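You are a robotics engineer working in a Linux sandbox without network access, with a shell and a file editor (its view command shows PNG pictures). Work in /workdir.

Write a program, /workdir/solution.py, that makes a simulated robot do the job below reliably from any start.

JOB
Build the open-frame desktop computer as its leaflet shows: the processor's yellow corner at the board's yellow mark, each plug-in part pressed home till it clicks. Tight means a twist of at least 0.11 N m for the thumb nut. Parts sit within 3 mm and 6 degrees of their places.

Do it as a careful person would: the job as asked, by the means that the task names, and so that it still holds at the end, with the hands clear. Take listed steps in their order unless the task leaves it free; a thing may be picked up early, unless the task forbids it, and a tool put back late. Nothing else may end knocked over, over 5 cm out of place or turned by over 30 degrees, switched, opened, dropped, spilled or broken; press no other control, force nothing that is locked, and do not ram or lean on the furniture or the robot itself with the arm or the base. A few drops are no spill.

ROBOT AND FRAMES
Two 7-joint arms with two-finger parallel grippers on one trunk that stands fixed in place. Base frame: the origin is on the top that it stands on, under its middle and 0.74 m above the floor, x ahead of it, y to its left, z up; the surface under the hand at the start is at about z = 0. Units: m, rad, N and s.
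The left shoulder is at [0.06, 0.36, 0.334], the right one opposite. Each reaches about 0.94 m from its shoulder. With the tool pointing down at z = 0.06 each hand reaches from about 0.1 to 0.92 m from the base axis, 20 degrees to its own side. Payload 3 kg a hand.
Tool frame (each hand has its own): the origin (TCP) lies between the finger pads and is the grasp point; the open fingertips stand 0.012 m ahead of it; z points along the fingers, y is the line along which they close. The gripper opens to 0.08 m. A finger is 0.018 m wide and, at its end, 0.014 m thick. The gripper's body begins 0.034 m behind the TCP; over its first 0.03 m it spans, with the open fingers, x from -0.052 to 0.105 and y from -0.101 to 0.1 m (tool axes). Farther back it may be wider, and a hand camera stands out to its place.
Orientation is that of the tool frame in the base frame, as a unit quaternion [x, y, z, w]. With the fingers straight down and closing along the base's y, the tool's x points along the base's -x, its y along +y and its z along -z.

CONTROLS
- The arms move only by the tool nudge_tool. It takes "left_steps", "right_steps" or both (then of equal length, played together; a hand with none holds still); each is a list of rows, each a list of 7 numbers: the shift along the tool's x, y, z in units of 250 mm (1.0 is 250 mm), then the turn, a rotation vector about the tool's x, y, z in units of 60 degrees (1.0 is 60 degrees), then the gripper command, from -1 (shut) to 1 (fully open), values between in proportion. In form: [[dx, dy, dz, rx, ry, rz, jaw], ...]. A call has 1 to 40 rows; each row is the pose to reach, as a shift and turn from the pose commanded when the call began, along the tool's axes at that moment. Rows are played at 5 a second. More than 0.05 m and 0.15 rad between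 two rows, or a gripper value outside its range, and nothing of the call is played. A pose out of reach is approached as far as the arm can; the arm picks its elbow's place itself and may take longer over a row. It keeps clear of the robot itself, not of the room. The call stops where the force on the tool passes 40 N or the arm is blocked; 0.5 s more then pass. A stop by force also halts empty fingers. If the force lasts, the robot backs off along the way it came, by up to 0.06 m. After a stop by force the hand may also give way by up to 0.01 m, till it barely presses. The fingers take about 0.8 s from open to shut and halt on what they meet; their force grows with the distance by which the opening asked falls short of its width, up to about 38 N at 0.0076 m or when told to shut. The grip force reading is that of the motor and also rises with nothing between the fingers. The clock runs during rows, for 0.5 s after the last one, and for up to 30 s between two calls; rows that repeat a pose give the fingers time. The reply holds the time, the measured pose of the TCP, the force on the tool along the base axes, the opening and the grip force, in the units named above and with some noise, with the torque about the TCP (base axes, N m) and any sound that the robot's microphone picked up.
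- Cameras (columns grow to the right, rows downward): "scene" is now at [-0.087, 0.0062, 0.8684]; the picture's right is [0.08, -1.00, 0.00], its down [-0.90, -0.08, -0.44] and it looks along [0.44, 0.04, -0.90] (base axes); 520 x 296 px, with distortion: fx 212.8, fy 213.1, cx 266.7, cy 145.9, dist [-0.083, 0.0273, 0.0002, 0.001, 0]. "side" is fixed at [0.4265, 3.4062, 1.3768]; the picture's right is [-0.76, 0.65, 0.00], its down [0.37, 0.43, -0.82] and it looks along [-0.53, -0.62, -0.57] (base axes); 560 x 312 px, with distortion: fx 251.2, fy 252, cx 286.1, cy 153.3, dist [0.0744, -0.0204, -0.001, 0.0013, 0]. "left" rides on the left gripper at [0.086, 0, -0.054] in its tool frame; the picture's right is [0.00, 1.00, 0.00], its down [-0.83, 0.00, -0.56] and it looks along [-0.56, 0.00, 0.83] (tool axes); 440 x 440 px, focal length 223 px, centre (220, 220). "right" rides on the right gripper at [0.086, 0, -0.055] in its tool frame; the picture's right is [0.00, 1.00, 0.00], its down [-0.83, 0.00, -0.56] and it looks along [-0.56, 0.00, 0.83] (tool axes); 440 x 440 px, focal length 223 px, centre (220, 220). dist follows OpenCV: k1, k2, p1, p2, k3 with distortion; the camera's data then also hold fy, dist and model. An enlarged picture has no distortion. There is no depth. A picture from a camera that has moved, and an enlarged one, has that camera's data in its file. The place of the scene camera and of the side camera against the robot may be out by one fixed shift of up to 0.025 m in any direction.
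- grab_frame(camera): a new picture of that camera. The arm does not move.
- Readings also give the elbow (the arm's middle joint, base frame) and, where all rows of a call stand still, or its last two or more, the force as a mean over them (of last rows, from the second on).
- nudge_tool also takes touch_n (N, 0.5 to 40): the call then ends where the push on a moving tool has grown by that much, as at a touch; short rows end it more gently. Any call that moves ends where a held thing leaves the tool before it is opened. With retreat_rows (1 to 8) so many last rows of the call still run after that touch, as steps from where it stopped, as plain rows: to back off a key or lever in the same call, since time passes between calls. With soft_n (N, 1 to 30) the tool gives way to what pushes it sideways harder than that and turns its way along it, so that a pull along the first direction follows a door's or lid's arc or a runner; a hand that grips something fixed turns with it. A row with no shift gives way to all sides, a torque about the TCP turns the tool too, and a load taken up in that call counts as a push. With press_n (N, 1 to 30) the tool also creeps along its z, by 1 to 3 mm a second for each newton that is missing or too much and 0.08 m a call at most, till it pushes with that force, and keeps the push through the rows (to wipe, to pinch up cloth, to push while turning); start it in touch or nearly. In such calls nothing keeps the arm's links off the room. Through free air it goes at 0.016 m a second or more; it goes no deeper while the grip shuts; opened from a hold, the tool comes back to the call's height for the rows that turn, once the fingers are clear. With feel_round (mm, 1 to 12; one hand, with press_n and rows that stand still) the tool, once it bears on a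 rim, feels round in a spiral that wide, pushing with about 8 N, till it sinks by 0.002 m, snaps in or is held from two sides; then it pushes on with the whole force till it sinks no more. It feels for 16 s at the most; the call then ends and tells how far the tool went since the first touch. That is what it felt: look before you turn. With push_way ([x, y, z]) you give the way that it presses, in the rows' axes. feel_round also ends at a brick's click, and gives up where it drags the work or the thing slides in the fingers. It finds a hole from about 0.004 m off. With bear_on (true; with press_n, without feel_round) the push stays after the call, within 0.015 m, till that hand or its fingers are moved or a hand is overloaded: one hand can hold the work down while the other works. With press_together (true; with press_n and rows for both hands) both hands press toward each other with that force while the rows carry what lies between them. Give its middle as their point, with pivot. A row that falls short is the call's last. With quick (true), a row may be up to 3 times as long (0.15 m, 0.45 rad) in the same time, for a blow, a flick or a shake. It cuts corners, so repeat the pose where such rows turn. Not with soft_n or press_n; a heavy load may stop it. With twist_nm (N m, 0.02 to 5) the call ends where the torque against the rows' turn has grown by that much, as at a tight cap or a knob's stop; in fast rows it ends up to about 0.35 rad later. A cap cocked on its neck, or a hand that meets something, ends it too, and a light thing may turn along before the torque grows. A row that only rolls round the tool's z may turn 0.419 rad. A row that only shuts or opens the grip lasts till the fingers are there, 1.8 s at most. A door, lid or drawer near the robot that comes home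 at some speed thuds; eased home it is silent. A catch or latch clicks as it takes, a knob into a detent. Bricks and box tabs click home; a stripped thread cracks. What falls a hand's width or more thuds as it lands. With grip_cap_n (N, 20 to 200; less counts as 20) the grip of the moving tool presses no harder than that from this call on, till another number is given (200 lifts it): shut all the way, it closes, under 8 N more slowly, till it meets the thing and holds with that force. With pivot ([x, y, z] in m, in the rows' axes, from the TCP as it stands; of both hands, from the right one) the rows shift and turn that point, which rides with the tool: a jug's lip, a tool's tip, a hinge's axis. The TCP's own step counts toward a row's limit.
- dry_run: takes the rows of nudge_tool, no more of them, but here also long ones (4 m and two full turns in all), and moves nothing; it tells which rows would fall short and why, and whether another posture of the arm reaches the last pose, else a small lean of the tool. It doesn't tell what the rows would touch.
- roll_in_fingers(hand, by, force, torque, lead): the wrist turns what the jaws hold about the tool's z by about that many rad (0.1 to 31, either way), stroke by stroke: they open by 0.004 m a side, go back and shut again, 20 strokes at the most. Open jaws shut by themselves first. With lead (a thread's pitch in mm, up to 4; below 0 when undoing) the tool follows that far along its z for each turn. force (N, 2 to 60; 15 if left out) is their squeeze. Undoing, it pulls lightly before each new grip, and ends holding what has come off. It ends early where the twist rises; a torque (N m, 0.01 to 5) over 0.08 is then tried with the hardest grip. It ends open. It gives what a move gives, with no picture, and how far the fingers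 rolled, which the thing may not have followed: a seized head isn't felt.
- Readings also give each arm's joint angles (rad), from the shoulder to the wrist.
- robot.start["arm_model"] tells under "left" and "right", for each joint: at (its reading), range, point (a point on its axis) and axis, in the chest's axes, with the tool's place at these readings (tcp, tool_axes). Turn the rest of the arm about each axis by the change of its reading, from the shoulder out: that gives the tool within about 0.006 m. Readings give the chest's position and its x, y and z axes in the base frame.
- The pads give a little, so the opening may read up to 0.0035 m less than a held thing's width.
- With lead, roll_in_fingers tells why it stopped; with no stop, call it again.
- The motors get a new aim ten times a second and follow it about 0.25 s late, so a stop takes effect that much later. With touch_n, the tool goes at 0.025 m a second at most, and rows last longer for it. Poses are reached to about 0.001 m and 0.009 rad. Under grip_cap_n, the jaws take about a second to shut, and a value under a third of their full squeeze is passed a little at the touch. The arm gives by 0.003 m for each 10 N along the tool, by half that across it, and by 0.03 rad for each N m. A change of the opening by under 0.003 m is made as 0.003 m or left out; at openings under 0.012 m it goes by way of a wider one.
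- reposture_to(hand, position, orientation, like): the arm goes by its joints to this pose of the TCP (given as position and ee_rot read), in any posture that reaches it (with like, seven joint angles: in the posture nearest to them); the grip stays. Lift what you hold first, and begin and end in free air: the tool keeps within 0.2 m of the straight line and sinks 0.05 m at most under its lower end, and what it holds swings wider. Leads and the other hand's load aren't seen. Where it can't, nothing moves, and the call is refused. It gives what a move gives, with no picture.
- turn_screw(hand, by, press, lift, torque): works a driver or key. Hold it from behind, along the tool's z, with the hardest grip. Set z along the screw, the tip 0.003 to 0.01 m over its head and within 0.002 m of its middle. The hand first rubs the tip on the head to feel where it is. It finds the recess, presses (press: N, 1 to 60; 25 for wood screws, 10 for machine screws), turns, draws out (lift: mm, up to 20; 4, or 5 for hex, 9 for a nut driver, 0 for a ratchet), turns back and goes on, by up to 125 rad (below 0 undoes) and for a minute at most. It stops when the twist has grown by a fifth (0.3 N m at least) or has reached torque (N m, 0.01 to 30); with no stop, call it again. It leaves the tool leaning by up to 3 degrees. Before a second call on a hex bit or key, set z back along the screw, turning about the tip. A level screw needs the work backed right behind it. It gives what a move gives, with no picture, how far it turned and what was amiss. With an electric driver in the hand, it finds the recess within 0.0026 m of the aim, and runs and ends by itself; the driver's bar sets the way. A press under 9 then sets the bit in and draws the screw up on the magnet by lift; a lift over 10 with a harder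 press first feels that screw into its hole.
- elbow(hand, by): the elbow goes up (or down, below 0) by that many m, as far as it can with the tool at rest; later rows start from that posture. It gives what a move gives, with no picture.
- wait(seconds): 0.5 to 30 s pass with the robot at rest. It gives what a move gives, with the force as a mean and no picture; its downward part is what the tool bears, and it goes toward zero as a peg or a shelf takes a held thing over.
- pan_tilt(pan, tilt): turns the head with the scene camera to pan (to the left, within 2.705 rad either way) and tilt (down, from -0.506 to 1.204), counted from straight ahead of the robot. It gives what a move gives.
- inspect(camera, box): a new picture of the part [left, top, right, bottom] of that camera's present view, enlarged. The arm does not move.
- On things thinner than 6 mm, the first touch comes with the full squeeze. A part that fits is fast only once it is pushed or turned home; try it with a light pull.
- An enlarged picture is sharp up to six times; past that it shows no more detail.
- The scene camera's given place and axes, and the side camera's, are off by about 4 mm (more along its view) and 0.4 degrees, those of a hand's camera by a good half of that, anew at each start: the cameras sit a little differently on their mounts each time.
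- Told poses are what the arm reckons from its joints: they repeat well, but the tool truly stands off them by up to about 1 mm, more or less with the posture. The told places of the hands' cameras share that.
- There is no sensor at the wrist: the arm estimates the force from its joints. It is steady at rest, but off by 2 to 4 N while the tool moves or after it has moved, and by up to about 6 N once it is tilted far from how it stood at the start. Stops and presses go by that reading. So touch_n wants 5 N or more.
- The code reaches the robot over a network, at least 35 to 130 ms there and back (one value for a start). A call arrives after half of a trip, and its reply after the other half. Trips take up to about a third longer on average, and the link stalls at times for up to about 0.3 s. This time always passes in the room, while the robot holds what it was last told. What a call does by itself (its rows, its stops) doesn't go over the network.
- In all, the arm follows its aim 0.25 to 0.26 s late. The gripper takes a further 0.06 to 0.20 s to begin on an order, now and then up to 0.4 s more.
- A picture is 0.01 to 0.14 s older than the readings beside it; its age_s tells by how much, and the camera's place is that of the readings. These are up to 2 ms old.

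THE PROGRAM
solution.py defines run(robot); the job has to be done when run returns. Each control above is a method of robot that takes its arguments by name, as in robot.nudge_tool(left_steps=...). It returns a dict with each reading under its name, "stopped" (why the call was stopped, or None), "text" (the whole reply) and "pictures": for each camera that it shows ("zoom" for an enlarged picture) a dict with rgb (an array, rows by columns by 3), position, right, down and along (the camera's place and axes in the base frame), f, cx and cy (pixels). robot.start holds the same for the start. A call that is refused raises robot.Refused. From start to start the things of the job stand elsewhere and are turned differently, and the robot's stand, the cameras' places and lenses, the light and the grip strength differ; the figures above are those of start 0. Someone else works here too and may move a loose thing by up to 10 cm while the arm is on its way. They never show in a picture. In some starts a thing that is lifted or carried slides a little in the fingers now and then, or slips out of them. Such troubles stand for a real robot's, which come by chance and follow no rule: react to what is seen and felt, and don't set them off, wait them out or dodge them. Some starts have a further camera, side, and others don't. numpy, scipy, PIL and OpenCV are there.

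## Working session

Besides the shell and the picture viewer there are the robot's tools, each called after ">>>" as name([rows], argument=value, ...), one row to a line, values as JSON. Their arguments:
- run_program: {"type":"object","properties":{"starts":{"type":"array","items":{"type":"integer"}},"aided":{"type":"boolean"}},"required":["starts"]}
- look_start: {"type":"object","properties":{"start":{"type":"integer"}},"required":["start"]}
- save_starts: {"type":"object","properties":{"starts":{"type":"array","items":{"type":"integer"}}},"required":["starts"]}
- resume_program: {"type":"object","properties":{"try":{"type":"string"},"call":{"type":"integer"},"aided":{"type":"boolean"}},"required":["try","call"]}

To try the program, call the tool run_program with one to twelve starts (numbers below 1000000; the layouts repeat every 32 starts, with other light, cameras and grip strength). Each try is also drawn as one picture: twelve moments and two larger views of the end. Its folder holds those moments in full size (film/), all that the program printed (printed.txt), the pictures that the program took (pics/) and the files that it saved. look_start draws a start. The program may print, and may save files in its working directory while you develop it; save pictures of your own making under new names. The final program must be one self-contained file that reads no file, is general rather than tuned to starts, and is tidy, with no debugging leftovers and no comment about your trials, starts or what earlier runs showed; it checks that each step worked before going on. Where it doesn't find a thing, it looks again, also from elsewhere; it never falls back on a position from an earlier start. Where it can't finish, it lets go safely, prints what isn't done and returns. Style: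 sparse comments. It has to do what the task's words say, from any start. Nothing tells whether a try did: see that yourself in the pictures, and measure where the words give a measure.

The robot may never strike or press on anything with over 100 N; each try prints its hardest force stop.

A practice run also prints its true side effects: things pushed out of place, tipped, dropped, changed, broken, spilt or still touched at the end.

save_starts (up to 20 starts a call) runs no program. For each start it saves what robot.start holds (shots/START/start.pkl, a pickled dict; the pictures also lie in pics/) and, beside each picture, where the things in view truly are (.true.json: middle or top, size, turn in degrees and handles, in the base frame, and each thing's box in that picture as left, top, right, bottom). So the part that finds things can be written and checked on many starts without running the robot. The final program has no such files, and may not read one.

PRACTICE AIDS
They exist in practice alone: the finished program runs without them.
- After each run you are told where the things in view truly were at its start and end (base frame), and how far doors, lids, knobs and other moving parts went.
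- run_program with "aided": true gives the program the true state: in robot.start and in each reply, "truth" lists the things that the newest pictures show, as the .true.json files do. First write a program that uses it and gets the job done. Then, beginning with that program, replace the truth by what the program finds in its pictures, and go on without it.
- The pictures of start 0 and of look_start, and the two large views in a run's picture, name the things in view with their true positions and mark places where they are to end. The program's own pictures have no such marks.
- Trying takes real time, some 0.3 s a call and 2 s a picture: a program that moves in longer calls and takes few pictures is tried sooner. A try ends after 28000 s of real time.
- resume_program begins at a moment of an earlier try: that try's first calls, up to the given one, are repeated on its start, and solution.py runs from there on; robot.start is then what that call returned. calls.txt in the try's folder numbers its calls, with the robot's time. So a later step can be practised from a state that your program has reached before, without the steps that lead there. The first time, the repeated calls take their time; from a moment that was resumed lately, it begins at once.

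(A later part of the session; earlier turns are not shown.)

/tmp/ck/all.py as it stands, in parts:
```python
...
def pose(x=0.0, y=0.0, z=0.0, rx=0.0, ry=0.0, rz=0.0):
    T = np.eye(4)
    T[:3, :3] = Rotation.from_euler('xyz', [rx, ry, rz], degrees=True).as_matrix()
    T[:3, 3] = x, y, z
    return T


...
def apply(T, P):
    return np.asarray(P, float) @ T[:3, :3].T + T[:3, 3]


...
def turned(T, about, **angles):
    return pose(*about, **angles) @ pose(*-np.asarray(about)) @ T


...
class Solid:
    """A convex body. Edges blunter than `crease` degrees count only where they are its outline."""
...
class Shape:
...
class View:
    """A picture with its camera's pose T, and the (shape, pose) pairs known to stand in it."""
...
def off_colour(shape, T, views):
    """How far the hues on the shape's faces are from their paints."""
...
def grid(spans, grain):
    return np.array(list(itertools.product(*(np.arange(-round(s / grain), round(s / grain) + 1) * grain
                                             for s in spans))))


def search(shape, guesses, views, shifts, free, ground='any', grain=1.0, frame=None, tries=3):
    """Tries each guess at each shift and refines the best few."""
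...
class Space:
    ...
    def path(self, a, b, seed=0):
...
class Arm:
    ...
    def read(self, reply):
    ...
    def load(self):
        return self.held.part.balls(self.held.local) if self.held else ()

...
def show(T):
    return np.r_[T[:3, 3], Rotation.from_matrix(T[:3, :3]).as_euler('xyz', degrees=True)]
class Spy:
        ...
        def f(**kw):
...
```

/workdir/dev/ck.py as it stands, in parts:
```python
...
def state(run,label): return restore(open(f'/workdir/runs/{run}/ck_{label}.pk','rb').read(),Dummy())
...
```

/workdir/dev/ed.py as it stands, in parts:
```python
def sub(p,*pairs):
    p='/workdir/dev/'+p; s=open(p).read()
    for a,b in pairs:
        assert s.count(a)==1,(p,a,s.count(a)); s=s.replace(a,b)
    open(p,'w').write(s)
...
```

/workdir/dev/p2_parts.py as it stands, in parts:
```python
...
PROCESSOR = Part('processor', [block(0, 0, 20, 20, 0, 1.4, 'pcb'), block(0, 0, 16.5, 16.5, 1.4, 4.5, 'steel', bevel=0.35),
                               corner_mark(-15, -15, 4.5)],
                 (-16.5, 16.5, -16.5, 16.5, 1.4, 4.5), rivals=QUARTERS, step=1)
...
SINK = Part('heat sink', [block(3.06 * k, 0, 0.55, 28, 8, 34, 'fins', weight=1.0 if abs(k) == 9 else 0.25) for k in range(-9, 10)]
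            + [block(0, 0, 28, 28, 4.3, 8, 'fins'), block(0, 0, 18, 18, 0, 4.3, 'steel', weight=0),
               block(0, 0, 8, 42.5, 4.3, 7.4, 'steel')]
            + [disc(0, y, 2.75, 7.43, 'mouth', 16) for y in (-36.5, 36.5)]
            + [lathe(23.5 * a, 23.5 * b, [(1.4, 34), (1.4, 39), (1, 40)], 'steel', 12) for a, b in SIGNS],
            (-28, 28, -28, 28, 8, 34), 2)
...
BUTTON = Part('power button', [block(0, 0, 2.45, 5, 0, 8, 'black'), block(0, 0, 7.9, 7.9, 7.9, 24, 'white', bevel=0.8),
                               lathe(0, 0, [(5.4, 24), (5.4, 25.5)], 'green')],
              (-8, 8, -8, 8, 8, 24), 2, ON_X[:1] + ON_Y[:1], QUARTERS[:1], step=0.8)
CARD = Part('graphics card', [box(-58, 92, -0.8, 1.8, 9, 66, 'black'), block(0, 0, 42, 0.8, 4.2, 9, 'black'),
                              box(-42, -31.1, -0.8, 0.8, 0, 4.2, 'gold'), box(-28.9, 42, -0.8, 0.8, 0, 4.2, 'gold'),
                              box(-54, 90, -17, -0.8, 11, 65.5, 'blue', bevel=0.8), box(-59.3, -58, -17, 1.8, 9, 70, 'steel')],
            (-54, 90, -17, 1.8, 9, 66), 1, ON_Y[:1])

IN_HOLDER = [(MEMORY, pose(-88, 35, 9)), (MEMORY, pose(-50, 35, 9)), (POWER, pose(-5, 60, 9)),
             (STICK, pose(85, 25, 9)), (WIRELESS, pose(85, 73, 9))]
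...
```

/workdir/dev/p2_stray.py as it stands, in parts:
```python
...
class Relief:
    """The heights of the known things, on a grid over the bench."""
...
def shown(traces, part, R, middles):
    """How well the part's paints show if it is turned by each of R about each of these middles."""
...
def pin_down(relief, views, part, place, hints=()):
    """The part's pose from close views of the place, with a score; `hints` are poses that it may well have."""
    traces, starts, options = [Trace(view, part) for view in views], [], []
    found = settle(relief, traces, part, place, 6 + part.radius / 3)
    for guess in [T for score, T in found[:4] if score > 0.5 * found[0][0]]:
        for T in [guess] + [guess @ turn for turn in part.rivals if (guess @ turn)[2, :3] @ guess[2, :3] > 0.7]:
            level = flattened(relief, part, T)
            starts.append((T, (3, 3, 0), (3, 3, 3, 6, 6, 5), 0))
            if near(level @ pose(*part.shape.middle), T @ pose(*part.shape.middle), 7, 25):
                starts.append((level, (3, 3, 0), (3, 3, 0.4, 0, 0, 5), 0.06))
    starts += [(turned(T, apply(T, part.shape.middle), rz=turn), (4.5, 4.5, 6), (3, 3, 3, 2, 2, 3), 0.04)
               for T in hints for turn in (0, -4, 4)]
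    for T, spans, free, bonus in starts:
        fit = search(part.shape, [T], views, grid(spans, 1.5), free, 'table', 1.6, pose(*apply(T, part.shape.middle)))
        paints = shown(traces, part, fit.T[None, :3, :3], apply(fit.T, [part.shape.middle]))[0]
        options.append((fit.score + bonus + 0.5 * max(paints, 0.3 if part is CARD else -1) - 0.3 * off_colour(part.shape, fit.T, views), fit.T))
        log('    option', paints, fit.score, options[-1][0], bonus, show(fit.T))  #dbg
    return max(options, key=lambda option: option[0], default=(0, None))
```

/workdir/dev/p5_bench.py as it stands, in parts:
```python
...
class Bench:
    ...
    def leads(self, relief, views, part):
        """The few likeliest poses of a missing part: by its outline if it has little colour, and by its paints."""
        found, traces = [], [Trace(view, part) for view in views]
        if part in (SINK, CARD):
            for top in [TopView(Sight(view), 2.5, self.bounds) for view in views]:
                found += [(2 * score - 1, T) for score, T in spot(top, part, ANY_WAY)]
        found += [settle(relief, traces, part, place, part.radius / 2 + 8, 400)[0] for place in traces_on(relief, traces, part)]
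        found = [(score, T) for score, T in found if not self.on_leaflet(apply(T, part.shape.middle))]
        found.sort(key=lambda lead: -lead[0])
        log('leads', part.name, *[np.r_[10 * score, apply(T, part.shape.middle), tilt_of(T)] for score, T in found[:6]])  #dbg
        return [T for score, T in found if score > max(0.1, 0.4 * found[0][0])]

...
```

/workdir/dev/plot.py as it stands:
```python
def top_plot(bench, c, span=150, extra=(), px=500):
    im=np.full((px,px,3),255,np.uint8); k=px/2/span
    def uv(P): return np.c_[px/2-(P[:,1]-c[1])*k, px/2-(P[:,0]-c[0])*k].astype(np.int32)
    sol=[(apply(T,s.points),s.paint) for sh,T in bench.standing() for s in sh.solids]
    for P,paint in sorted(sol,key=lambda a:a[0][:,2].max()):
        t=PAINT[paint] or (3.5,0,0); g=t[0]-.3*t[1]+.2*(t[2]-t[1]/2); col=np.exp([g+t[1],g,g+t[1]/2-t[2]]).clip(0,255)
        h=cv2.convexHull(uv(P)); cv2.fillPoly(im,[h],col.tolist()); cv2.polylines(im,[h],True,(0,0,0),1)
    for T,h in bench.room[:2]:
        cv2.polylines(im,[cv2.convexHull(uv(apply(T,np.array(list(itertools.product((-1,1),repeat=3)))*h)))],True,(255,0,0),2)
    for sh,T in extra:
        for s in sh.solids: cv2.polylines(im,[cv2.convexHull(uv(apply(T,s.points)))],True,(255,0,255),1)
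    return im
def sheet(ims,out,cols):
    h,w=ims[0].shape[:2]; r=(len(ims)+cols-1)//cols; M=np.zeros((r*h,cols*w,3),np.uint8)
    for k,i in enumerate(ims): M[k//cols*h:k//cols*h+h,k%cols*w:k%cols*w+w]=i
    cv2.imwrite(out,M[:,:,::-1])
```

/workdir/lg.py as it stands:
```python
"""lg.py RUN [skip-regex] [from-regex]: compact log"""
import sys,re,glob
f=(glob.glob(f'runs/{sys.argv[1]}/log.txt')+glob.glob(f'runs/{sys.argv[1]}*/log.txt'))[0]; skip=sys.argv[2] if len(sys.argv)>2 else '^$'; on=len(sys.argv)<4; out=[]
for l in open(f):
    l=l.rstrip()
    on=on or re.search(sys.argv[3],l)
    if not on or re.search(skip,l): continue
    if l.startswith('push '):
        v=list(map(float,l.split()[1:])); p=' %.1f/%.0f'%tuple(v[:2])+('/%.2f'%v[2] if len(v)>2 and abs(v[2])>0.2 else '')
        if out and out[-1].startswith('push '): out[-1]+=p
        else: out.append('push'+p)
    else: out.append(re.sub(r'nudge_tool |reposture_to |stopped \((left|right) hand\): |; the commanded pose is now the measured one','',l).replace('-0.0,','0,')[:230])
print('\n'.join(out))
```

```bash
cd /workdir && grep -a "FOUND" runs/03[3-6]_*/log.txt | sed 's/runs\///; s/\/log.txt//' | cut -c1-150; python3 lg.py 036_start13 'option|regard|base|push' 'checkpoint 3 ' | head -60 | cut -c1-220
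```

```text
034_start32:FOUND main board 0.76 435.2,377.0,20.1,-9.4,-1.3,-77.6 437.3,377.8,33.4
034_start32:FOUND thumb nut 1.38 330.7,220.9,10.2,-180.0,-0.0,-16.2 330.7,220.9,5.2
034_start32:FOUND thumb nut 1.3 396.4,416.3,10.0,180.0,-0.0,164.6 396.4,416.3,5.0
034_start32:FOUND thumb nut 1.4 367.8,455.7,10.0,-180.0,0.0,-108.0 367.8,455.7,5.0
034_start32:FOUND thumb nut 1.29 583.7,523.8,10.8,180.0,0.0,-2.8 583.7,523.8,5.8
034_start32:FOUND thumb nut 1.03 438.2,3.3,32.1,3.3,1.8,119.2 438.3,3.5,37.1
034_start32:FOUND drive 1.53 515.8,-188.0,-1.7,-0.0,0.0,106.0 515.8,-188.0,4.7
034_start32:FOUND processor 1.11 529.4,301.9,0.6,0.0,-0.0,91.7 529.4,301.9,2.9
034_start32:FOUND processor 1.02 374.7,90.5,32.5,0.0,0.0,-91.3 374.7,90.5,34.8
034_start32:FOUND boot stick 0.72 403.5,-253.2,9.2,-0.9,1.2,90.9 403.2,-252.8,30.1
034_start32:FOUND heat sink 0.78 555.7,78.0,2.3,-12.7,17.9,89.4 551.4,84.1,20.8
034_start32:FOUND heat sink 0.8 545.4,82.4,-0.1,0.0,-0.0,134.9 545.4,82.4,19.9
034_start32:FOUND heat sink 0.79 559.0,85.5,24.8,-46.5,1.9,93.6 544.5,85.0,38.6
034_start32:FOUND heat sink 0.94 549.7,84.1,5.2,0.0,0.0,-90.4 549.7,84.1,25.2
034_start32:FOUND fan 1.09 494.7,72.5,19.8,180.0,13.4,-3.9 493.1,72.6,13.0
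034_start32:FOUND memory module 1.26 423.6,-50.5,10.5,89.6,90.0,0.0 423.8,-67.5,10.5
034_start32:FOUND power button 0.76 302.9,35.8,40.2,-87.2,48.8,-89.5 315.6,35.5,40.6
034_start32:FOUND power button 0.64 272.7,23.1,36.7,-19.3,90.0,0.0 284.7,27.4,36.7
034_start32:FOUND power module 0.92 362.2,-435.3,24.5,90.0,-0.0,-28.4 352.7,-452.9,24.5
034_start33:FOUND spacer 1.47 445.9,334.2,5.8,-90.0,-47.5,170.3 444.7,327.3,5.8
034_start33:FOUND spacer 1.44 445.0,319.5,5.6,-90.0,40.3,0.3 444.9,326.5,5.6
034_start33:FOUND thumb nut 1.32 179.6,9.8,10.1,-180.0,-0.0,-26.9 179.6,9.8,5.1
034_start33:FOUND thumb nut 1.32 370.1,97.6,0.5,0.0,-0.0,109.2 370.1,97.6,5.5
034_start33:FOUND thumb nut 1.26 508.6,174.5,1.1,-0.0,0.0,54.8 508.6,174.5,6.1
034_start33:FOUND drive 1.55 555.8,-318.8,-1.1,-0.0,-0.0,107.0 555.8,-318.8,5.3
034_start33:FOUND processor 1.11 510.8,133.7,0.4,0.0,-0.0,173.1 510.8,133.7,2.7
034_start33:FOUND boot stick 0.85 365.0,-465.1,10.7,0.3,0.3,-82.3 364.9,-465.3,31.6
034_start33:FOUND heat sink 1.12 545.2,-52.7,-0.0,-0.0,-0.0,-82.9 545.2,-52.7,20.0
034_start33:FOUND fan 0.86 527.2,-211.4,0.1,-0.0,0.0,-80.2 527.2,-211.4,7.1
034_start33:FOUND memory module 1.06 414.5,-110.1,28.8,-2.1,-49.8,-85.8 414.2,-97.1,39.7
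034_start33:FOUND memory module 1.05 414.2,-131.7,37.4,9.3,-86.7,-87.8 410.8,-115.0,38.4
034_start33:FOUND memory module 0.97 365.9,-331.2,9.1,0.2,-1.6,-86.6 365.8,-330.7,26.1
034_start33:FOUND power module 1.06 347.8,-152.8,37.9,8.2,1.7,87.1 350.7,-152.3,57.7
035_start39:FOUND graphics card 0.5 422.5,-566.9,15.9,89.2,0.3,-161.9 396.1,-538.7,8.7
035_start39:FOUND spacer 1.3 106.3,62.2,13.8,-180.0,-0.0,-4.7 106.3,62.2,6.8
035_start39:FOUND spacer 1.23 64.6,92.2,14.2,180.0,0.0,-110.5 64.6,92.2,7.2
036_start10:FOUND thumb nut 1.32 529.4,299.7,9.6,180.0,-0.0,-135.3 529.4,299.7,4.6
036_start10:FOUND power module 1.37 404.1,-55.2,4.3,-130.2,88.6,143.4 405.4,-75.2,4.0
036_start10:FOUND power module 1.12 469.1,258.7,4.8,30.1,-90.0,0.0 451.8,248.7,4.8
036_start10:FOUND power module 0.71 463.2,258.2,39.7,-180.0,0.0,150.0 463.2,258.2,19.7
036_start12:FOUND spacer 1.18 301.4,460.5,14.1,-180.0,0.0,-3.9 301.4,460.5,7.1
036_start12:FOUND main board 0.76 499.7,-479.8,2.8,-0.0,0.0,29.6 499.7,-479.8,16.3
036_start12:FOUND boot stick 1.27 439.0,-488.0,3.1,90.0,0.0,177.1 440.1,-467.1,3.1
036_start12:FOUND memory module 1.7 456.9,347.9,3.5,61.5,90.0,0.0 465.0,333.0,3.5
036_start12:FOUND power button 0.71 473.5,-315.2,7.8,166.8,90.0,0.0 461.1,-318.2,7.8
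036_start13:FOUND heat sink 0.81 490.8,-14.6,0.1,0.4,0.1,90.2 490.9,-14.6,20.1
036_start13:FOUND power button 0.61 -44.2,-434.1,40.5,-176.4,-12.4,-103.6 -44.1,-436.9,28.1
036_start13:FOUND power button 0.65 -48.6,-433.8,34.8,-175.4,-12.2,-102.8 -48.1,-436.7,22.4
036_start14:FOUND graphics card 0.85 303.9,-246.8,17.1,90.3,-0.0,-89.9 268.9,-263.2,9.3
036_start3:FOUND spacer 1.11 460.0,361.6,0.2,2.9,0.6,-60.0 459.7,361.3,7.2
036_start3:FOUND spacer 1.17 449.4,345.1,14.1,180.0,-0.0,57.4 449.4,345.1,7.1
036_start3:FOUND thumb nut 1.13 319.6,421.5,2.2,1.9,1.7,-7.3 319.7,421.3,7.2
036_start3:FOUND thumb nut 1.41 440.2,441.6,-0.1,0.0,0.0,-30.2 440.2,441.6,4.9
036_start3:FOUND thumb nut 1.25 318.3,420.7,0.7,0.1,0.0,-14.6 318.3,420.6,5.7
036_start6:FOUND thumb nut 1.43 196.2,137.4,9.8,-180.0,-0.0,-12.7 196.2,137.4,4.8
== checkpoint 3 call 1312 t 2285.8 real 2419
plan power button 14.15 left grip 0.0,16.3,0.9,0.0,75.0,-90.0 depth 3.3 open 32.0 217.7,-318.4,32.2,180.0,15.0,58.2 0.0,0.0,25.0,180.0,0.0,180.0
  rivals [(np.float64(0.43), np.float64(0.18)), (np.float64(0.53), np.float64(0.18))]
locate power button 0.53 0.18 219.2,-317.0,17.7,-146.3,-90.0,-154.9 moved 1.1,0.6,1.8,-47.1,-76.7,0.4
plan power button 12.05 left grip -15.1,0.0,0.9,0.0,75.0,0.0 depth 4.5 open 32.0 218.7,-317.8,32.8,180.0,15.0,58.7 0.0,0.0,28.0,180.0,0.0,180.0
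  rivals [(np.float64(0.51), np.float64(0.19)), (np.float64(0.4), np.float64(0.19))]
locate power button 0.51 0.19 219.2,-317.2,17.8,74.6,90.0,-47.1 moved -0.1,-0.2,0.1,0,0.0,-0.4
  rivals [(np.float64(0.52), np.float64(0.15)), (np.float64(0.43), np.float64(0.15))]
locate power button 0.52 0.15 218.1,-317.9,16.4,23.4,89.7,-98.5 moved -1.1,-0.6,-1.4,-0.3,0.1,-0.3
room -0.15
width 0.0 for 16.0 N 30.2 -1.3,0,-2.6
LOST power button 218.1,-317.9,16.4,23.4,89.7,-98.5
leads power button 0.2,202.1,-333.4,15.8,90.4 0.1,351.9,-473.1,9.3,51.2 0.0,-24.6,-626.2,12.8,0.0 0.0,114.6,-385.2,345.8,0.0 -0.7,182.4,-146.5,1.7,115.0 -0.8,188.1,-147.9,4.7,111.0
#1356 REFUSED it found no way there; nothing moved
#1358 REFUSED it found no way there; nothing moved
#1360 REFUSED it found no way there; nothing moved
go failed right 116.0,-317.9,377.7,-178.2,-12.9,179.6 False
leads power button 4.4,-48.2,-456.6,8.3,91.5 0.2,-90.4,-620.1,10.4,94.3 0.0,96.6,-409.2,337.8,0.0 -2.1,10.3,-624.3,10.5,70.3 -2.4,142.1,-621.7,13.9,131.4 -2.4,144.0,-624.1,12.9,131.2
FOUND power button 0.61 -44.2,-434.1,40.5,-176.4,-12.4,-103.6 -44.1,-436.9,28.1
pinches 4.5,4.5,3.2,3.6,13.7,3.2,17.7,12.4,19.7,23.2,25.3,22.1,3.3,3.9,4.6,5.1,7.8,7.1,3.2
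plan power button 20.85 right grip 12.9,5.3,8.7,11.6,52.0,-143.7 depth 14.73 open 28.52 -52.3,-447.1,34.5,177.6,-43.2,50.8 None
  rivals [(np.float64(0.18), np.float64(0.27)), (np.float64(0.14), np.float64(0.26))]
locate power button 0.18 0.27 -45.0,-436.1,39.4,-174.0,-8.8,-101.7 moved 0.0,-1.4,-1.2,3.0,-3.1,2.4
LOST power button -44.2,-434.1,40.5,-176.4,-12.4,-103.6
leads power button 4.9,-10.7,-466.4,8.2,74.2 4.3,3.1,-455.4,22.3,40.2 0.7,-53.8,-612.1,9.0,91.8 0.0,144.1,-382.5,12.8,180.0 0.0,26.1,-634.3,12.8,180.0
#1417 REFUSED it found no way there; nothing moved
#1419 REFUSED it found no way there; nothing moved
#1421 REFUSED it found no way there; nothing moved
go failed right 136.8,-459.9,139.1,-171.5,-70.4,172.0 False
#1425 REFUSED it found no way there; nothing moved
#1427 REFUSED it found no way there; nothing moved
#1429 REFUSED it found no way there; nothing moved
go failed right 159.8,-339.7,172.3,-119.4,-45.5,128.4 False
#1436 REFUSED it found no way there; nothing moved
#1438 REFUSED it found no way there; nothing moved
#1440 REFUSED it found no way there; nothing moved
go failed right 149.1,-453.9,153.0,-178.0,-70.3,178.1 False
FOUND power button 0.65 -48.6,-433.8,34.8,-175.4,-12.2,-102.8 -48.1,-436.7,22.4
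pinches 4.3,7.8,8.4,21.5,23.4,3.9,7.5,14.7,9.8,3.9,3.7,3.5,21.6,5.5
pinches 4.3,7.8,8.4,21.5,23.4,3.9,7.5,14.7,9.8,3.9,3.7,3.5,21.6,5.5
pinches 4.3,7.8,8.4,21.5,23.4,3.9,7.5,14.7,9.8,3.9,3.7,3.5,21.6,5.5
STOPPED no grip on the power button Traceback (most recent call last):
  File "solution.py", line 2476, in run
    job.build()
    ~~~~~~~~~^^
  File "solution.py", line 1838, in build
    self.fill(self.seats[0])
    ~~~~~~~~~^^^^^^^^^^^^^^^
  File "solution.py", line 1850, in fill
    if self.fell_in(thing, seat) or self.set_in(self.take(thing, seat), seat):
                                                ~~~~~~~~~^^^^^^^^^^^^^
  File "solution.py", line 1992, in take
    raise Trouble(f'no grip on the {thing.part.name}')
<run_path>.Trouble: no grip on the power button

END 1445 2552.7
```

```bash
cd /workdir && cat dev/off.py | sed -n 85,132p; cat dev/ck.py dev/ed.py; cat t23.py; ls runs/036_start{1,3,6,13}/*pin.pk runs/036_start{1,3,6,13}/*seek.pk
```

```text
        for width in(1,.6,.4,.3):
            w=wt*found/(1+((offs-J@x)/(width*px))**2)**2/(.5*px)**2
            H=J.T*w@J+np.diag(sig**-2.); x=np.linalg.solve(H,J.T*w@offs-tot/sig**2)
        for k,nm in enumerate(names): par[nm]+=x[k]
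        T=T@twist(x[n:n+6]); totT+=x[n:n+6]; C=C@twist(x[n+6:n+12]); totC+=x[n+6:n+12]; D+=x[n+12:].reshape(-1,6)
    sd=np.sqrt(np.diag(np.linalg.inv(H)))
    print(' '.join('%s=%.2f%s'%(k,par[k],'?' if sd[i]>.15 else '') for i,k in enumerate(names)))
    print('T',show(T),'C',np.round(untwist(C),2),'score %.2f'%((wt*found*np.exp(-((offs-J@x)/(.6*px))**2)).sum()/wt.sum()))
    for i,v in enumerate(views): v.T=told[i]@C@twist(D[i])
    return par,T,C,D,views,Shape(build(par),step)
class P_(dict):
    __getattr__=dict.__getitem__
def slotp(name,x,y,a,b,h): return {name+'x':x,name+'y':y,name+'a':a,name+'b':b,name+'h':h}
def slotb(p,n,paint,z0=0,**k): return box(p[n+'x']-p[n+'a'],p[n+'x']+p[n+'a'],p[n+'y']-p[n+'b'],p[n+'y']+p[n+'b'],z0,p[n+'h'],paint,**k)
def survey(s):
    d=(glob.glob(f'/workdir/runs/00[89]_start{s}')+glob.glob(f'/workdir/runs/*_start{s}'))[0]
    f=sorted(glob.glob(d+'/pics/*_zoom.png')); T={}
    for l in json.load(open(d+'/truth.json')):
        for t in (l or []): T[(t['name'],tuple(t['centre']))]=t
    return [load(a) for a in f],list(T.values()),d
def pics(run):
    return {int(os.path.basename(f)[:3]):load(f) for f in sorted(glob.glob(f'/workdir/runs/{run}/pics/*_zoom.png'))}
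import pickle
def case(f):
    d=pickle.load(open(f,'rb')); sh=lambda n: globals()[n].shape if isinstance(n,str) else Shape([Solid(p,c,weight=0) for p,c in n])
    vs=[View(dict(rgb=v['rgb'],f=v['f'],cx=v['c'][0]+.5,cy=v['c'][1]+.5),v['T'],[(sh(n),X) for n,X in v['others']]) for v in d['views']]
    for v in vs: v.close=True
    return sh(d['shape']),d['T0'],d['T'],vs,d['shape']
MOUNT = pose(86.0, 0, -54.5) @ pose(ry=-34.1) @ pose(rz=90)
def replay(run,use_fix=False):
    """call number -> picture dict with corrected pose T and tool pose"""
    import re,ast
    P=list(pics(run).values()); out={}; tool={}; fix={}; k=0
    for l in open(f'/workdir/runs/{run}/log.txt'):
        m=re.match(r'calibration (left|right) \[(.*?)\]',l)
        if m and use_fix: fix[m[1]]=pose(*-np.array(m[2].split(),float))
    for l in open(f'/workdir/runs/{run}/full.txt'):
        m=re.match(r'(left|right)_(position|ee_rot): (\[.*\])',l)
        if m:
            T=tool.setdefault(m[1],np.eye(4)); v=np.array(ast.literal_eval(m[3]))
            if m[2]=='position': T[:3,3]=1000*v
            else: T[:3,:3]=Rot.from_quat(v).as_matrix()
        m=re.match(r"#(\d+) inspect \{'camera': '(\w+)'",l)
        if m:
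            c=P[k]; k+=1; c['T']=camT(c)
            if m[2] in tool: c['tool']=t=tool[m[2]].copy(); c['T']=t@fix.get(m[2],np.eye(4))@inv(t)@c['T']
            out[int(m[1])]=c
    return out
import glob,os,sys
os.makedirs('/tmp/ck',exist_ok=True)
_src=''.join(open(p).read() for p in sorted(glob.glob('/workdir/dev/p[0-9]_*.py')))+'\n'+open('/workdir/dev/dev.py').read().replace("open('log.txt', 'w')","sys.stdout")
open('/tmp/ck/all.py','w').write(_src); exec(compile(_src,'/tmp/ck/all.py','exec'))
class Dummy: n=0
def state(run,label): return restore(open(f'/workdir/runs/{run}/ck_{label}.pk','rb').read(),Dummy())
exec(open('/workdir/dev/plot.py').read())
def sub(p,*pairs):
    p='/workdir/dev/'+p; s=open(p).read()
    for a,b in pairs:
        assert s.count(a)==1,(p,a,s.count(a)); s=s.replace(a,b)
    open(p,'w').write(s)
def cut(p,a,b,new):
    p='/workdir/dev/'+p; s=open(p).read(); i=s.index(a); j=s.index(b,i) if b else len(s)
    open(p,'w').write(s[:i]+new+s[j:])
"""offline: plans for every part in all 16 layouts, from the truth"""
import sys,time; sys.path.insert(0,'/workdir/dev')
exec(open('/workdir/dev/ck.py').read())
import json,multiprocessing
def world(s):
    job=state('034_start32','survey'); b=job.bench; b.things=[]; b.add(FOOTING,pose())
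    seen={}
    for l in json.load(open(glob.glob(f'/workdir/runs/00[89]_start{s}/truth.json')[0])):
        for t in l or []: seen[t['name'],tuple(np.round(t['centre'],2))]=t
    N={'open computer frame':FRAME,'main board':BOARD,'brass spacer':SPACER,'thumb nut':NUT,'processor':PROCESSOR,'graphics card':CARD,'power button module':BUTTON,'drive module':DRIVE,'heat sink':SINK,'cooling fan':FAN,'processor block':PAD,'card holder':HOLDER,'computer leaflet':LEAFLET}
    ly=0; lx=590
    for t in seen.values():
        p=N.get(t['name']); c=1000*np.array(t['centre'])
        if p is None: continue
        if p is LEAFLET: lx,ly=c[0]-47,c[1]; continue
        if any(x.part is p and norm(x.middle[:2]-c[:2])<12 for x in b.things): continue
        T=pose(*c[:2],max(0,1000*t['foot_top_z'][0])*(p in(BOARD,BUTTON,PROCESSOR)),rz=t['yaw'])@laid(p,pose(rx=90) if p in(CARD,BUTTON) else pose())
        th=b.add(p,T)
        if p is FRAME: T[2,3]=0; b.frame=th
        if p is BOARD: b.board=th; b.add(REST,shifted(T,z=-T[2,3]))
        if p is HOLDER: b.holder=th; [b.add(q,X,th) for q,X in IN_HOLDER]
    b.leaflet=b.add(LEAFLET,pose(lx,ly,0,rz=-90)); b.mat=pose(0,ly); b.furnish(); job.list_seats()
    return job
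def log(*a): pass
def test(s):
    job=world(s); b=job.bench; out=[]; t0=time.time()
    for seat in job.seats:
        loose=[t for t in b.things if t.part is seat.part and not t.fitted]
        if not loose: out.append('?'+seat.part.name[:4]); continue
        th=min(loose,key=lambda t:gap(t.T,seat.T)[0]); pl=Planner(b,th); p=pl.direct(seat); k=''
        if p.cost>16: p=min(p,pl.relayed(seat),key=lambda o:o.cost); k='h'*(p.second is not None)
        txt='%s%.0f%s'%(seat.part.name.split()[-1][:2],p.cost,k)
        if p.cost>14:
            r=pl.rough(); txt+='[(%d,%d) rough %.0f %s]'%(*th.middle[:2],r.cost,r.arm and (r.arm.side[0],round(tilt_of(r.tool)),r.opening,round(r.grip.depth-6)))
        out.append(txt); th.put(seat.T,seat.base); th.fitted=True
        if seat.part is BOARD: th.put(th.T,None)
    return '%d %s  %.0fs'%(s,' '.join(out),time.time()-t0)
if __name__=='__main__':
    with multiprocessing.Pool(os.cpu_count()) as P:
        for l in P.imap(test,[int(a) for a in sys.argv[1:]] or range(16)): print(l,flush=True)
runs/036_start1/1172_pin.pk
runs/036_start1/1182_seek.pk
runs/036_start1/1192_pin.pk
runs/036_start1/1201_pin.pk
runs/036_start1/1210_pin.pk
runs/036_start1/1221_seek.pk
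runs/036_start1/1231_pin.pk
runs/036_start1/1241_pin.pk
runs/036_start1/1251_pin.pk
runs/036_start1/1309_seek.pk
runs/036_start1/1319_pin.pk
runs/036_start1/1328_pin.pk
runs/036_start1/1340_pin.pk
runs/036_start1/1373_seek.pk
runs/036_start1/1430_seek.pk
runs/036_start1/1441_pin.pk
runs/036_start1/1452_pin.pk
runs/036_start1/1466_pin.pk
runs/036_start13/1107_pin.pk
runs/036_start13/1116_seek.pk
runs/036_start13/1126_pin.pk
runs/036_start13/1342_pin.pk
runs/036_start13/1351_seek.pk
runs/036_start13/1366_seek.pk
runs/036_start13/1376_pin.pk
runs/036_start13/1400_pin.pk
runs/036_start13/1410_seek.pk
runs/036_start13/1424_pin.pk
runs/036_start13/1443_pin.pk
runs/036_start3/090_pin.pk
runs/036_start3/1563_pin.pk
runs/036_start3/1574_seek.pk
runs/036_start3/1585_pin.pk
runs/036_start3/1595_pin.pk
runs/036_start3/1606_pin.pk
runs/036_start3/1616_seek.pk
runs/036_start3/1626_pin.pk
runs/036_start3/1636_pin.pk
runs/036_start3/1645_pin.pk
runs/036_start3/1700_seek.pk
runs/036_start3/1710_pin.pk
runs/036_start3/1722_pin.pk
runs/036_start3/1753_seek.pk
runs/036_start3/1764_pin.pk
runs/036_start3/1773_pin.pk
runs/036_start3/1828_seek.pk
runs/036_start3/1839_pin.pk
runs/036_start3/1849_pin.pk
runs/036_start3/1860_pin.pk
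runs/036_start3/241_pin.pk
runs/036_start3/252_seek.pk
runs/036_start3/262_pin.pk
runs/036_start3/271_pin.pk
runs/036_start3/280_pin.pk
runs/036_start3/498_pin.pk
runs/036_start3/537_pin.pk
runs/036_start3/755_pin.pk
runs/036_start6/1178_seek.pk
runs/036_start6/1190_pin.pk
runs/036_start6/1202_pin.pk
runs/036_start6/1214_pin.pk
runs/036_start6/1224_seek.pk
runs/036_start6/1236_pin.pk
runs/036_start6/1249_pin.pk
runs/036_start6/1261_pin.pk
runs/036_start6/1316_seek.pk
runs/036_start6/1326_pin.pk
runs/036_start6/1337_pin.pk
runs/036_start6/1348_pin.pk
runs/036_start6/1382_seek.pk
runs/036_start6/1393_pin.pk
runs/036_start6/1404_pin.pk
runs/036_start6/1459_seek.pk
runs/036_start6/1468_pin.pk
runs/036_start6/712_pin.pk
```

```bash
cd /workdir && cat > e40.py <<'EOF'
exec(open('/workdir/dev/ed.py').read())
sub('p2_stray.py',
("""    starts += [(turned(T, apply(T, part.shape.middle), rz=turn), (4.5, 4.5, 6), (3, 3, 3, 2, 2, 3), 0.04)
               for T in hints for turn in (0, -4, 4)]
    for T, spans, free, bonus in starts:
        fit = search(part.shape, [T], views, grid(spans, 1.5), free, 'table', 1.6, pose(*apply(T, part.shape.middle)))
        paints = shown(traces, part, fit.T[None, :3, :3], apply(fit.T, [part.shape.middle]))[0]
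        options.append((fit.score + bonus + 0.5 * max(paints, 0.3 if part is CARD else -1) - 0.3 * off_colour(part.shape, fit.T, views), fit.T))
""","""    starts += [(T, (6, 6, 6), (3, 3, 3, 2, 2, 3), 0.04) for T in hints]
    for T, spans, free, bonus in starts:
        middle, spin = apply(T, part.shape.middle), min(5.0, 130 / part.radius)
        guesses = [turned(T, middle, rz=k * spin) for k in range(-3, 4) if part.turns or abs(T[2, 2]) < 0.9 or k == 0]
        fit = search(part.shape, guesses, views, grid(spans, 1.5), free, 'table', 1.6, pose(*middle))
        paints = shown(traces, part, fit.T[None, :3, :3], apply(fit.T, [part.shape.middle]))[0]
        paints = max(paints, 0.3) if part in DRAB else paints
        options.append((fit.score + bonus + 0.5 * paints - 0.3 * off_colour(part.shape, fit.T, views), fit.T))
"""))
sub('p2_parts.py',("IN_HOLDER = [","DRAB = CARD, SINK, BUTTON  # their colours tell little\nIN_HOLDER = ["))
sub('p5_bench.py',("if part in (SINK, CARD):","if part in DRAB or part is PROCESSOR:"))
EOF
python3 e40.py; cat > t40.py <<'EOF'
import sys,time; sys.path.insert(0,'/workdir/dev')
exec(open('/workdir/dev/ck.py').read())
import multiprocessing
def case(f):
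    d=pickle.load(open(f,'rb')); sh=lambda n: globals()[n].shape if isinstance(n,str) else Shape([Solid(p,c,weight=0) for p,c in n])
    vs=[View(dict(rgb=v['rgb'],f=v['f'],cx=v['c'][0]+.5,cy=v['c'][1]+.5),v['T'],[(sh(n),X) for n,X in v['others']]) for v in d['views']]
    return globals()[d['shape']],d['T0'],d['T'],vs,[(sh(n),X) for n,X in d['views'][0]['others'] if isinstance(n,str)]
_log=log
def test(f):
    global log
    lines=[]; log=lambda *a: lines.append(' '.join(str(round(float(x),2)) if isinstance(x,(float,np.floating)) else ','.join('%.0f'%v for v in x) if isinstance(x,np.ndarray) else str(x) for x in a))
    t0=time.time(); part,G,T,vs,st=case(f); b=state(f.split('/')[1],'survey').bench
    rel=Relief(st,b.bounds)
    if 'seek' in f:
        L=b.leads(rel,vs,part); return '%s %s %.0fs'%(f,lines[-1],time.time()-t0)
    G=list(G); mid=apply(G[0] if len(G) else T,part.shape.middle)
    s,X=pin_down(rel,vs,part,mid,G)
    return '%s %s lead %s -> %.2f %s mid %s %.0fs'%(f,part.name,mid.round(),s,show(X).round(),apply(X,part.shape.middle).round(),time.time()-t0)+('\n'+'\n'.join(lines) if V else '')
V='-v' in sys.argv
if __name__=='__main__':
    with multiprocessing.Pool(2) as P:
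        for l in P.imap(test,[f for a in sys.argv[1:] if a!='-v' for f in sorted(glob.glob('runs/'+a))]): print(l,flush=True)
EOF
OMP_NUM_THREADS=1 python3 t40.py '036_start1/1[12][0-9][0-9]_pin.pk' '036_start3/1[56][0-9][0-9]_pin.pk' '036_start6/1[12][0-9][0-9]_pin.pk' '036_start13/13[56]*seek.pk' '036_start13/1[34]*pin.pk'
```

```text
runs/036_start1/1172_pin.pk heat sink lead [529. -76.  20.] -> 0.43 [523. -82.  -6.  -1.   0.  85.] mid [523. -82.  14.] 3s
runs/036_start1/1192_pin.pk heat sink lead [ 517. -103.   20.] -> 0.80 [ 517. -104.   -0.    1.   -0.   98.] mid [ 517. -104.   20.] 6s
runs/036_start1/1201_pin.pk heat sink lead [ 495. -102.   42.] -> 0.54 [502. -90.  33. 145. -89. -48.] mid [ 504. -110.   33.] 7s
runs/036_start1/1210_pin.pk heat sink lead [ 517. -103.   20.] -> 0.79 [ 517. -104.    0.    0.   -0.   98.] mid [ 517. -104.   20.] 6s
runs/036_start1/1231_pin.pk heat sink lead [ 520. -101.   26.] -> 0.81 [ 517. -104.   -0.   -0.   -0.   98.] mid [ 517. -104.   20.] 6s
runs/036_start1/1241_pin.pk heat sink lead [517. -87.  28.] -> 0.54 [ 527. -100.   36.  -90.    1.  104.] mid [ 508. -105.   36.] 7s
runs/036_start1/1251_pin.pk heat sink lead [ 520. -101.   26.] -> 0.83 [ 517. -104.   -0.    0.   -1.   98.] mid [ 517. -104.   20.] 7s
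runs/036_start3/1563_pin.pk heat sink lead [475.  35.  20.] -> 0.76 [476.  40.   2.   0.  -1.  94.] mid [476.  40.  22.] 3s
runs/036_start3/1585_pin.pk heat sink lead [477.  40.  20.] -> 0.76 [476.  40.  -0.  -0.  -1.  94.] mid [476.  40.  20.] 6s
runs/036_start3/1595_pin.pk heat sink lead [477.  40.  20.] -> 0.72 [476.  41.  -2.   0.  -2.  94.] mid [476.  40.  18.] 6s
runs/036_start3/1606_pin.pk heat sink lead [477.  40.  20.] -> 0.73 [476.  41.  -1.  -0.  -2.  94.] mid [476.  40.  19.] 6s
runs/036_start3/1626_pin.pk heat sink lead [476.  40.  20.] -> 0.79 [476.  40.  -1.   0.  -0.  94.] mid [476.  40.  19.] 7s
runs/036_start3/1636_pin.pk heat sink lead [470.  41.  42.] -> 0.54 [453.  37.  37.  90.   0.  89.] mid [473.  36.  36.] 10s
runs/036_start3/1645_pin.pk heat sink lead [476.  40.  20.] -> 0.79 [476.  41.   0.   0.  -0.  94.] mid [476.  40.  20.] 7s
runs/036_start6/1190_pin.pk heat sink lead [360. 103.  38.] -> 0.25 [351.  96.  12.  -7.  -2. -85.] mid [354.  97.  31.] 3s
runs/036_start6/1202_pin.pk heat sink lead [541. -70.  20.] -> 0.78 [542. -68.   0.   0.  -0. 108.] mid [542. -68.  20.] 6s
runs/036_start6/1214_pin.pk heat sink lead [541. -70.  20.] -> 0.72 [542. -69.   0.   0.  -0. 108.] mid [542. -69.  20.] 7s
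runs/036_start6/1236_pin.pk heat sink lead [581. 128.  30.] -> 0.29 [605. 126.  27. -41.  60. 151.] mid [588. 121.  34.] 7s
runs/036_start6/1249_pin.pk heat sink lead [ 586. -175.   54.] -> 0.53 [ 647. -195.  207.  180.    0.  -71.] mid [ 647. -195.  187.] 3s
runs/036_start6/1261_pin.pk heat sink lead [582.  87.  42.] -> 0.37 [568.  96.  47.  90.  -1.  76.] mid [587.  91.  48.] 8s
runs/036_start13/1351_seek.pk leads power button 8,199,-337,8,90 7,199,-337,8,90 6,199,-337,8,90 6,200,-336,8,90 3,200,-330,8,90 3,203,-335,8,90 5s
runs/036_start13/1366_seek.pk leads power button 6,200,-336,8,90 6,200,-337,8,90 6,200,-336,8,90 5,199,-337,8,90 4,-48,-457,8,91 3,198,-336,8,90 5s
runs/036_start13/1342_pin.pk power button lead [ 211. -329.   16.] -> 0.63 [ 206. -320.   16.   75.  -90.    0.] mid [ 202. -333.   16.] 6s
runs/036_start13/1376_pin.pk power button lead [ -48. -457.    8.] -> 0.77 [ -43. -434.   41. -177.  -12. -105.] mid [ -43. -437.   29.] 5s
runs/036_start13/1400_pin.pk power button lead [ -44. -437.   28.] -> 0.79 [ -45. -433.   38. -176.  -13. -107.] mid [ -46. -436.   25.] 2s
runs/036_start13/1424_pin.pk power button lead [ -11. -466.    8.] -> 0.67 [   2. -430.   37.   64.   -9.  -79.] mid [ -10. -432.   42.] 3s
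runs/036_start13/1443_pin.pk power button lead [ -11. -466.    8.] -> 0.18 [  11. -452.    6.   40.    7.  -22.] mid [   9. -460.   16.] 3s
```

```bash
cd /workdir && cat runs/03[3-6]_*/full.txt | grep -a -v "^#\|^t:\|^left_\|^right_\|^chest\|^head pan\|joints allow\|^stops so far\|^$" | sed 's/[0-9.-]\+/N/g; s/left/S/g; s/right/S/g' | cut -c1-200 | sort | uniq -c | sort -rn | head -30; cat runs/03[3-6]_*/log.txt | grep -a REFUSED | sed 's/^#[0-9]* //; s/[0-9.-]\+/N/g' | sort | uniq -c
```

```text
   5049 N times; it has an f, cx and cy of its own
    415 stopped in row N (S hand): the force on the tool changed by as much as was asked; the commanded pose now lies on the row's line, as far along as the tool got
    199 stopped in row N (S hand): the torque grew by the amount asked; the commanded pose is now the measured one
    117 taken
     96 heard: snap
     60 S hand out of reach, approached as far as the arm can: row N (row N: the arm would meet the robot's body; short by N m and N rad)
     34 stopped in row N (S hand): the force on the tool passed its limit at N N (the readings are from after the stop); the commanded pose is now the measured one
      8 stopped (S hand): the held thing S the tool; the commanded pose is now the measured one
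      6 stopped in row N (S hand): the held thing S the tool; the commanded pose is now the measured one
      6 S hand out of reach, approached as far as the arm can: row N (row N: the arm would meet the other arm; short by N m and N rad)
      5 S hand out of reach, approached as far as the arm can: row N (row N: joint N at its end (N is at the shoulder); short by N m and N rad)
      3 stopped in row N (S hand): the force on the tool passed its limit at N N (the readings are from after the stop) (hand on the other arm); the commanded pose is now the measured one
      3 heard: thud
      2 S hand out of reach, approached as far as the arm can: row N (row N: joint N, N at its end (N is at the shoulder); short by N m and N rad)
      1 stopped in row N (S hand): the arm was blocked (arm near the robot's body); the commanded pose is now the measured one
      1 stopped (S hand): the force on the tool passed its limit at N N (the readings are from after the stop); the commanded pose is now the measured one
      1 stopped (S hand): the arm was blocked (arm near the robot's body); the commanded pose is now the measured one
      1 heard: pop
    186 reposture_to REFUSED it found no way there; nothing moved
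```

```bash
cd /workdir && python3 lg.py 036_start3 'option|regard|base|push|nut seen|strokes|twist_nm' 'checkpoint 11 ' | head -75 | cut -c1-200
```

```text
== checkpoint 11 call 1376 t 2568.9 real 2649
plan drive 7.4 right grip -18.6,0.0,19.3,180.0,0.0,180.0 depth 5.5 open 36.0 475.2,-197.4,19.3,180.0,0.0,-110.1 None
locate drive 0.71 0.36 482.0,-179.5,-0.9,0.0,0.1,69.5 moved 0.3,0.5,-0.9,-0.1,0.0,-0.4
locate drive 0.67 0.2 481.9,-179.5,-0.3,0.0,0.2,69.6 moved -0.1,0,0.6,-0.1,0.0,0.1
room 6.0
width 19.1 for 20.0 N 39.4 0.3,0.3,0.1
rise 0.0 depth 5.5
#1410 {'touch_n': 7} z 54.0 F 0.4,0.6,-1.0 Mz -0.04 w 19.0 stopped in row 5 (right hand): TOUCH (on line)
lowered 0 0 0.8,-0.2,2.5 -0.2
#1419 {} z 50.7 F -2.6,-6.0,26.6 Mz 0.08 w 19.0 heard: snap
#1420 {} z 51.8 F 1.3,-1.2,3.5 Mz 0.04 w 19.0 heard: pop
== checkpoint 10 call 1423 t 2639.4 real 2711
plan processor 9.33 left grip 0.0,0.0,13.7,180.0,0.0,-90.0 depth 2.8 open 49.0 436.9,288.6,13.7,180.0,0.0,165.5 None
  rivals [(np.float64(0.77), np.float64(0.33)), (np.float64(0.63), np.float64(0.49)), (np.float64(0.61), np.float64(0.43)), (np.float64(0.62), np.float64(0.43))]
locate processor 0.77 0.33 437.3,288.3,0.3,0,-0.1,-104.9 moved 0.4,-0.3,0.3,-0.1,0.0,-0.4
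  rivals [(np.float64(0.71), np.float64(0.36)), (np.float64(0.55), np.float64(0.47)), (np.float64(0.54), np.float64(0.45)), (np.float64(0.54), np.float64(0.44))]
locate processor 0.71 0.36 437.5,288.4,-0.5,-0.1,-0.4,-105.0 moved 0.2,0.1,-0.8,-0.2,0.1,-0.1
room 1.74
width 31.7 for 33.0 N 39.8 -0.7,0.2,-0.3
rise 3.2 depth 2.5
lowered 0 0 0.4,0.6,3.5 -0.2
locate processor 0.74 0.53 337.1,56.3,32.0,0.1,-0.1,-96.3 moved 0.3,0.4,-0.4,-0.1,-0.1,-0.1
sits -0.5,0.3,-0.4,0.1,-0.1,-0.1
== checkpoint 9 call 1465 t 2698.0 real 2743
plan boot stick 2.01 left grip 0.0,0.0,32.0,180.0,0.0,90.0 depth 22 open 34.0 338.1,-356.6,41.0,-180.0,0.1,-177.7 None
locate boot stick 0.63 0.74 337.5,-355.3,7.2,0.0,0,93.1 moved -0.6,1.3,-1.8,0.0,0.1,0.8
locate boot stick 0.59 0.6 336.9,-355.5,9.8,0.6,0.1,92.8 moved -0.4,-0.1,2.6,-0.1,0.5,-0.3
room 6.0
width 17.4 for 18.0 N 39.9 -0.5,-0.3,0.2
rise 0.0 depth 20.5
#1497 {'touch_n': 7} z 73.6 F -0.1,4.0,1.3 Mz 0.11 w 17.4 stopped in row 4 (left hand): TOUCH (on line)
lowered 0 0 0.8,-0.7,9.2 1.0
#1505 {} z 64.3 F -4.2,5.0,9.7 Mz 0.16 w 17.4 heard: snap
== checkpoint 8 call 1509 t 2756.0 real 2783
plan wireless card 1.95 right grip 0.0,-1.2,22.0,180.0,0.0,0.0 depth 22 open 20.0 384.9,-354.7,31.0,-179.9,0,-87.7 None
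locate wireless card 0.79 0.28 386.4,-354.5,10.5,0.2,-0.1,-87.4 moved 0.3,0.2,1.4,-0.1,-0.1,0.2
locate wireless card 0.57 0.34 386.6,-354.4,9.8,0.5,-0.2,-87.4 moved 0.1,0.1,-0.6,-0.1,-0.3,0.1
room 5.71
width 3.3 for 4.0 N 39.9 -0.1,-0.2,-0.1
rise 0.0 depth 21.0
#1543 {'touch_n': 7} z 53.6 F 1.1,-0.7,-3.4 Mz 0.12 w 3.3 heard: snap | stopped in row 7 (right hand): TOUCH (on line)
lowered 0 0 0.1,-0.2,0.5 -2.6
== checkpoint 7 call 1547 t 2807.9 real 2812
plan heat sink 2.38 left grip 0.0,0.0,24.0,180.0,0.0,90.0 depth 22 open 72.0 475.1,35.4,24.0,180.0,0.0,-170.1 None
locate heat sink 0.31 0.12 476.4,37.1,-0.1,0,-0.1,97.3 moved 1.3,1.7,-0.1,0.1,0,-2.7
LOST heat sink 475.1,35.4,0.0,0.0,0.0,99.9
leads heat sink 9.1,476.5,39.8,20.0,180.0 8.5,476.3,43.4,20.0,0.0 8.2,475.9,40.6,20.0,180.0 8.0,473.7,46.9,28.1,90.0 7.8,475.7,42.2,20.0,180.0 7.5,490.9,41.1,20.0,0.0
leads heat sink 9.4,475.7,40.2,20.0,180.0 9.1,477.0,41.5,20.0,0.0 8.5,469.9,41.4,42.5,90.0 8.2,476.7,38.9,20.0,180.0 8.1,470.2,41.6,42.5,90.0 8.0,466.4,34.4,42.5,90.0
leads heat sink 9.9,486.3,42.0,21.1,7.1 8.7,477.0,39.8,20.0,180.0 7.0,475.5,42.2,20.0,180.0 6.8,477.0,36.9,20.0,0.0 6.6,475.7,38.7,20.0,180.0 6.3,477.3,38.1,20.0,0.0
leads heat sink 10.8,477.0,40.5,21.8,9.0 8.0,475.7,41.5,20.0,180.0 7.1,476.0,35.3,20.0,0.0 7.1,474.1,55.7,28.1,90.0 7.0,473.4,56.0,28.1,90.0 5.8,472.4,32.3,28.1,90.0
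leads heat sink 10.1,476.0,43.1,22.1,7.6 8.5,478.3,40.6,20.0,180.0 7.8,479.0,30.1,20.0,180.0 7.2,479.6,37.2,20.0,0.0 6.4,476.0,40.8,20.0,180.0 6.4,474.4,60.6,28.1,90.0
STOPPED the heat sink was not found Traceback (most recent call last):
  File "solution.py", line 1850, in fill
    if self.fell_in(thing, seat) or self.set_in(self.take(thing, seat), seat):
                                                ~~~~~~~~~^^^^^^^^^^^^^
  File "solution.py", line 1983, in take
    if self.grasp(arm, thing, grip, plan.opening):
       ~~~~~~~~~~^^^^^^^^^^^^^^^^^^^^^^^^^^^^^^^^
  File "solution.py", line 2030, in grasp
    if not self.examine(arm, thing, grip, opening):
           ~~~~~~~~~~~~^^^^^^^^^^^^^^^^^^^^^^^^^^^
  File "solution.py", line 2010, in examine
    raise Lost
<run_path>.Lost

During handling of the above exception, another exception occurred:

Traceback (most recent call last):
  File "solution.py", line 2476, in run
    job.build()
    ~~~~~~~~~^^
  File "solution.py", line 1838, in build
    self.fill(self.seats[0])
    ~~~~~~~~~^^^^^^^^^^^^^^^
  File "solution.py", line 1861, in fill
```

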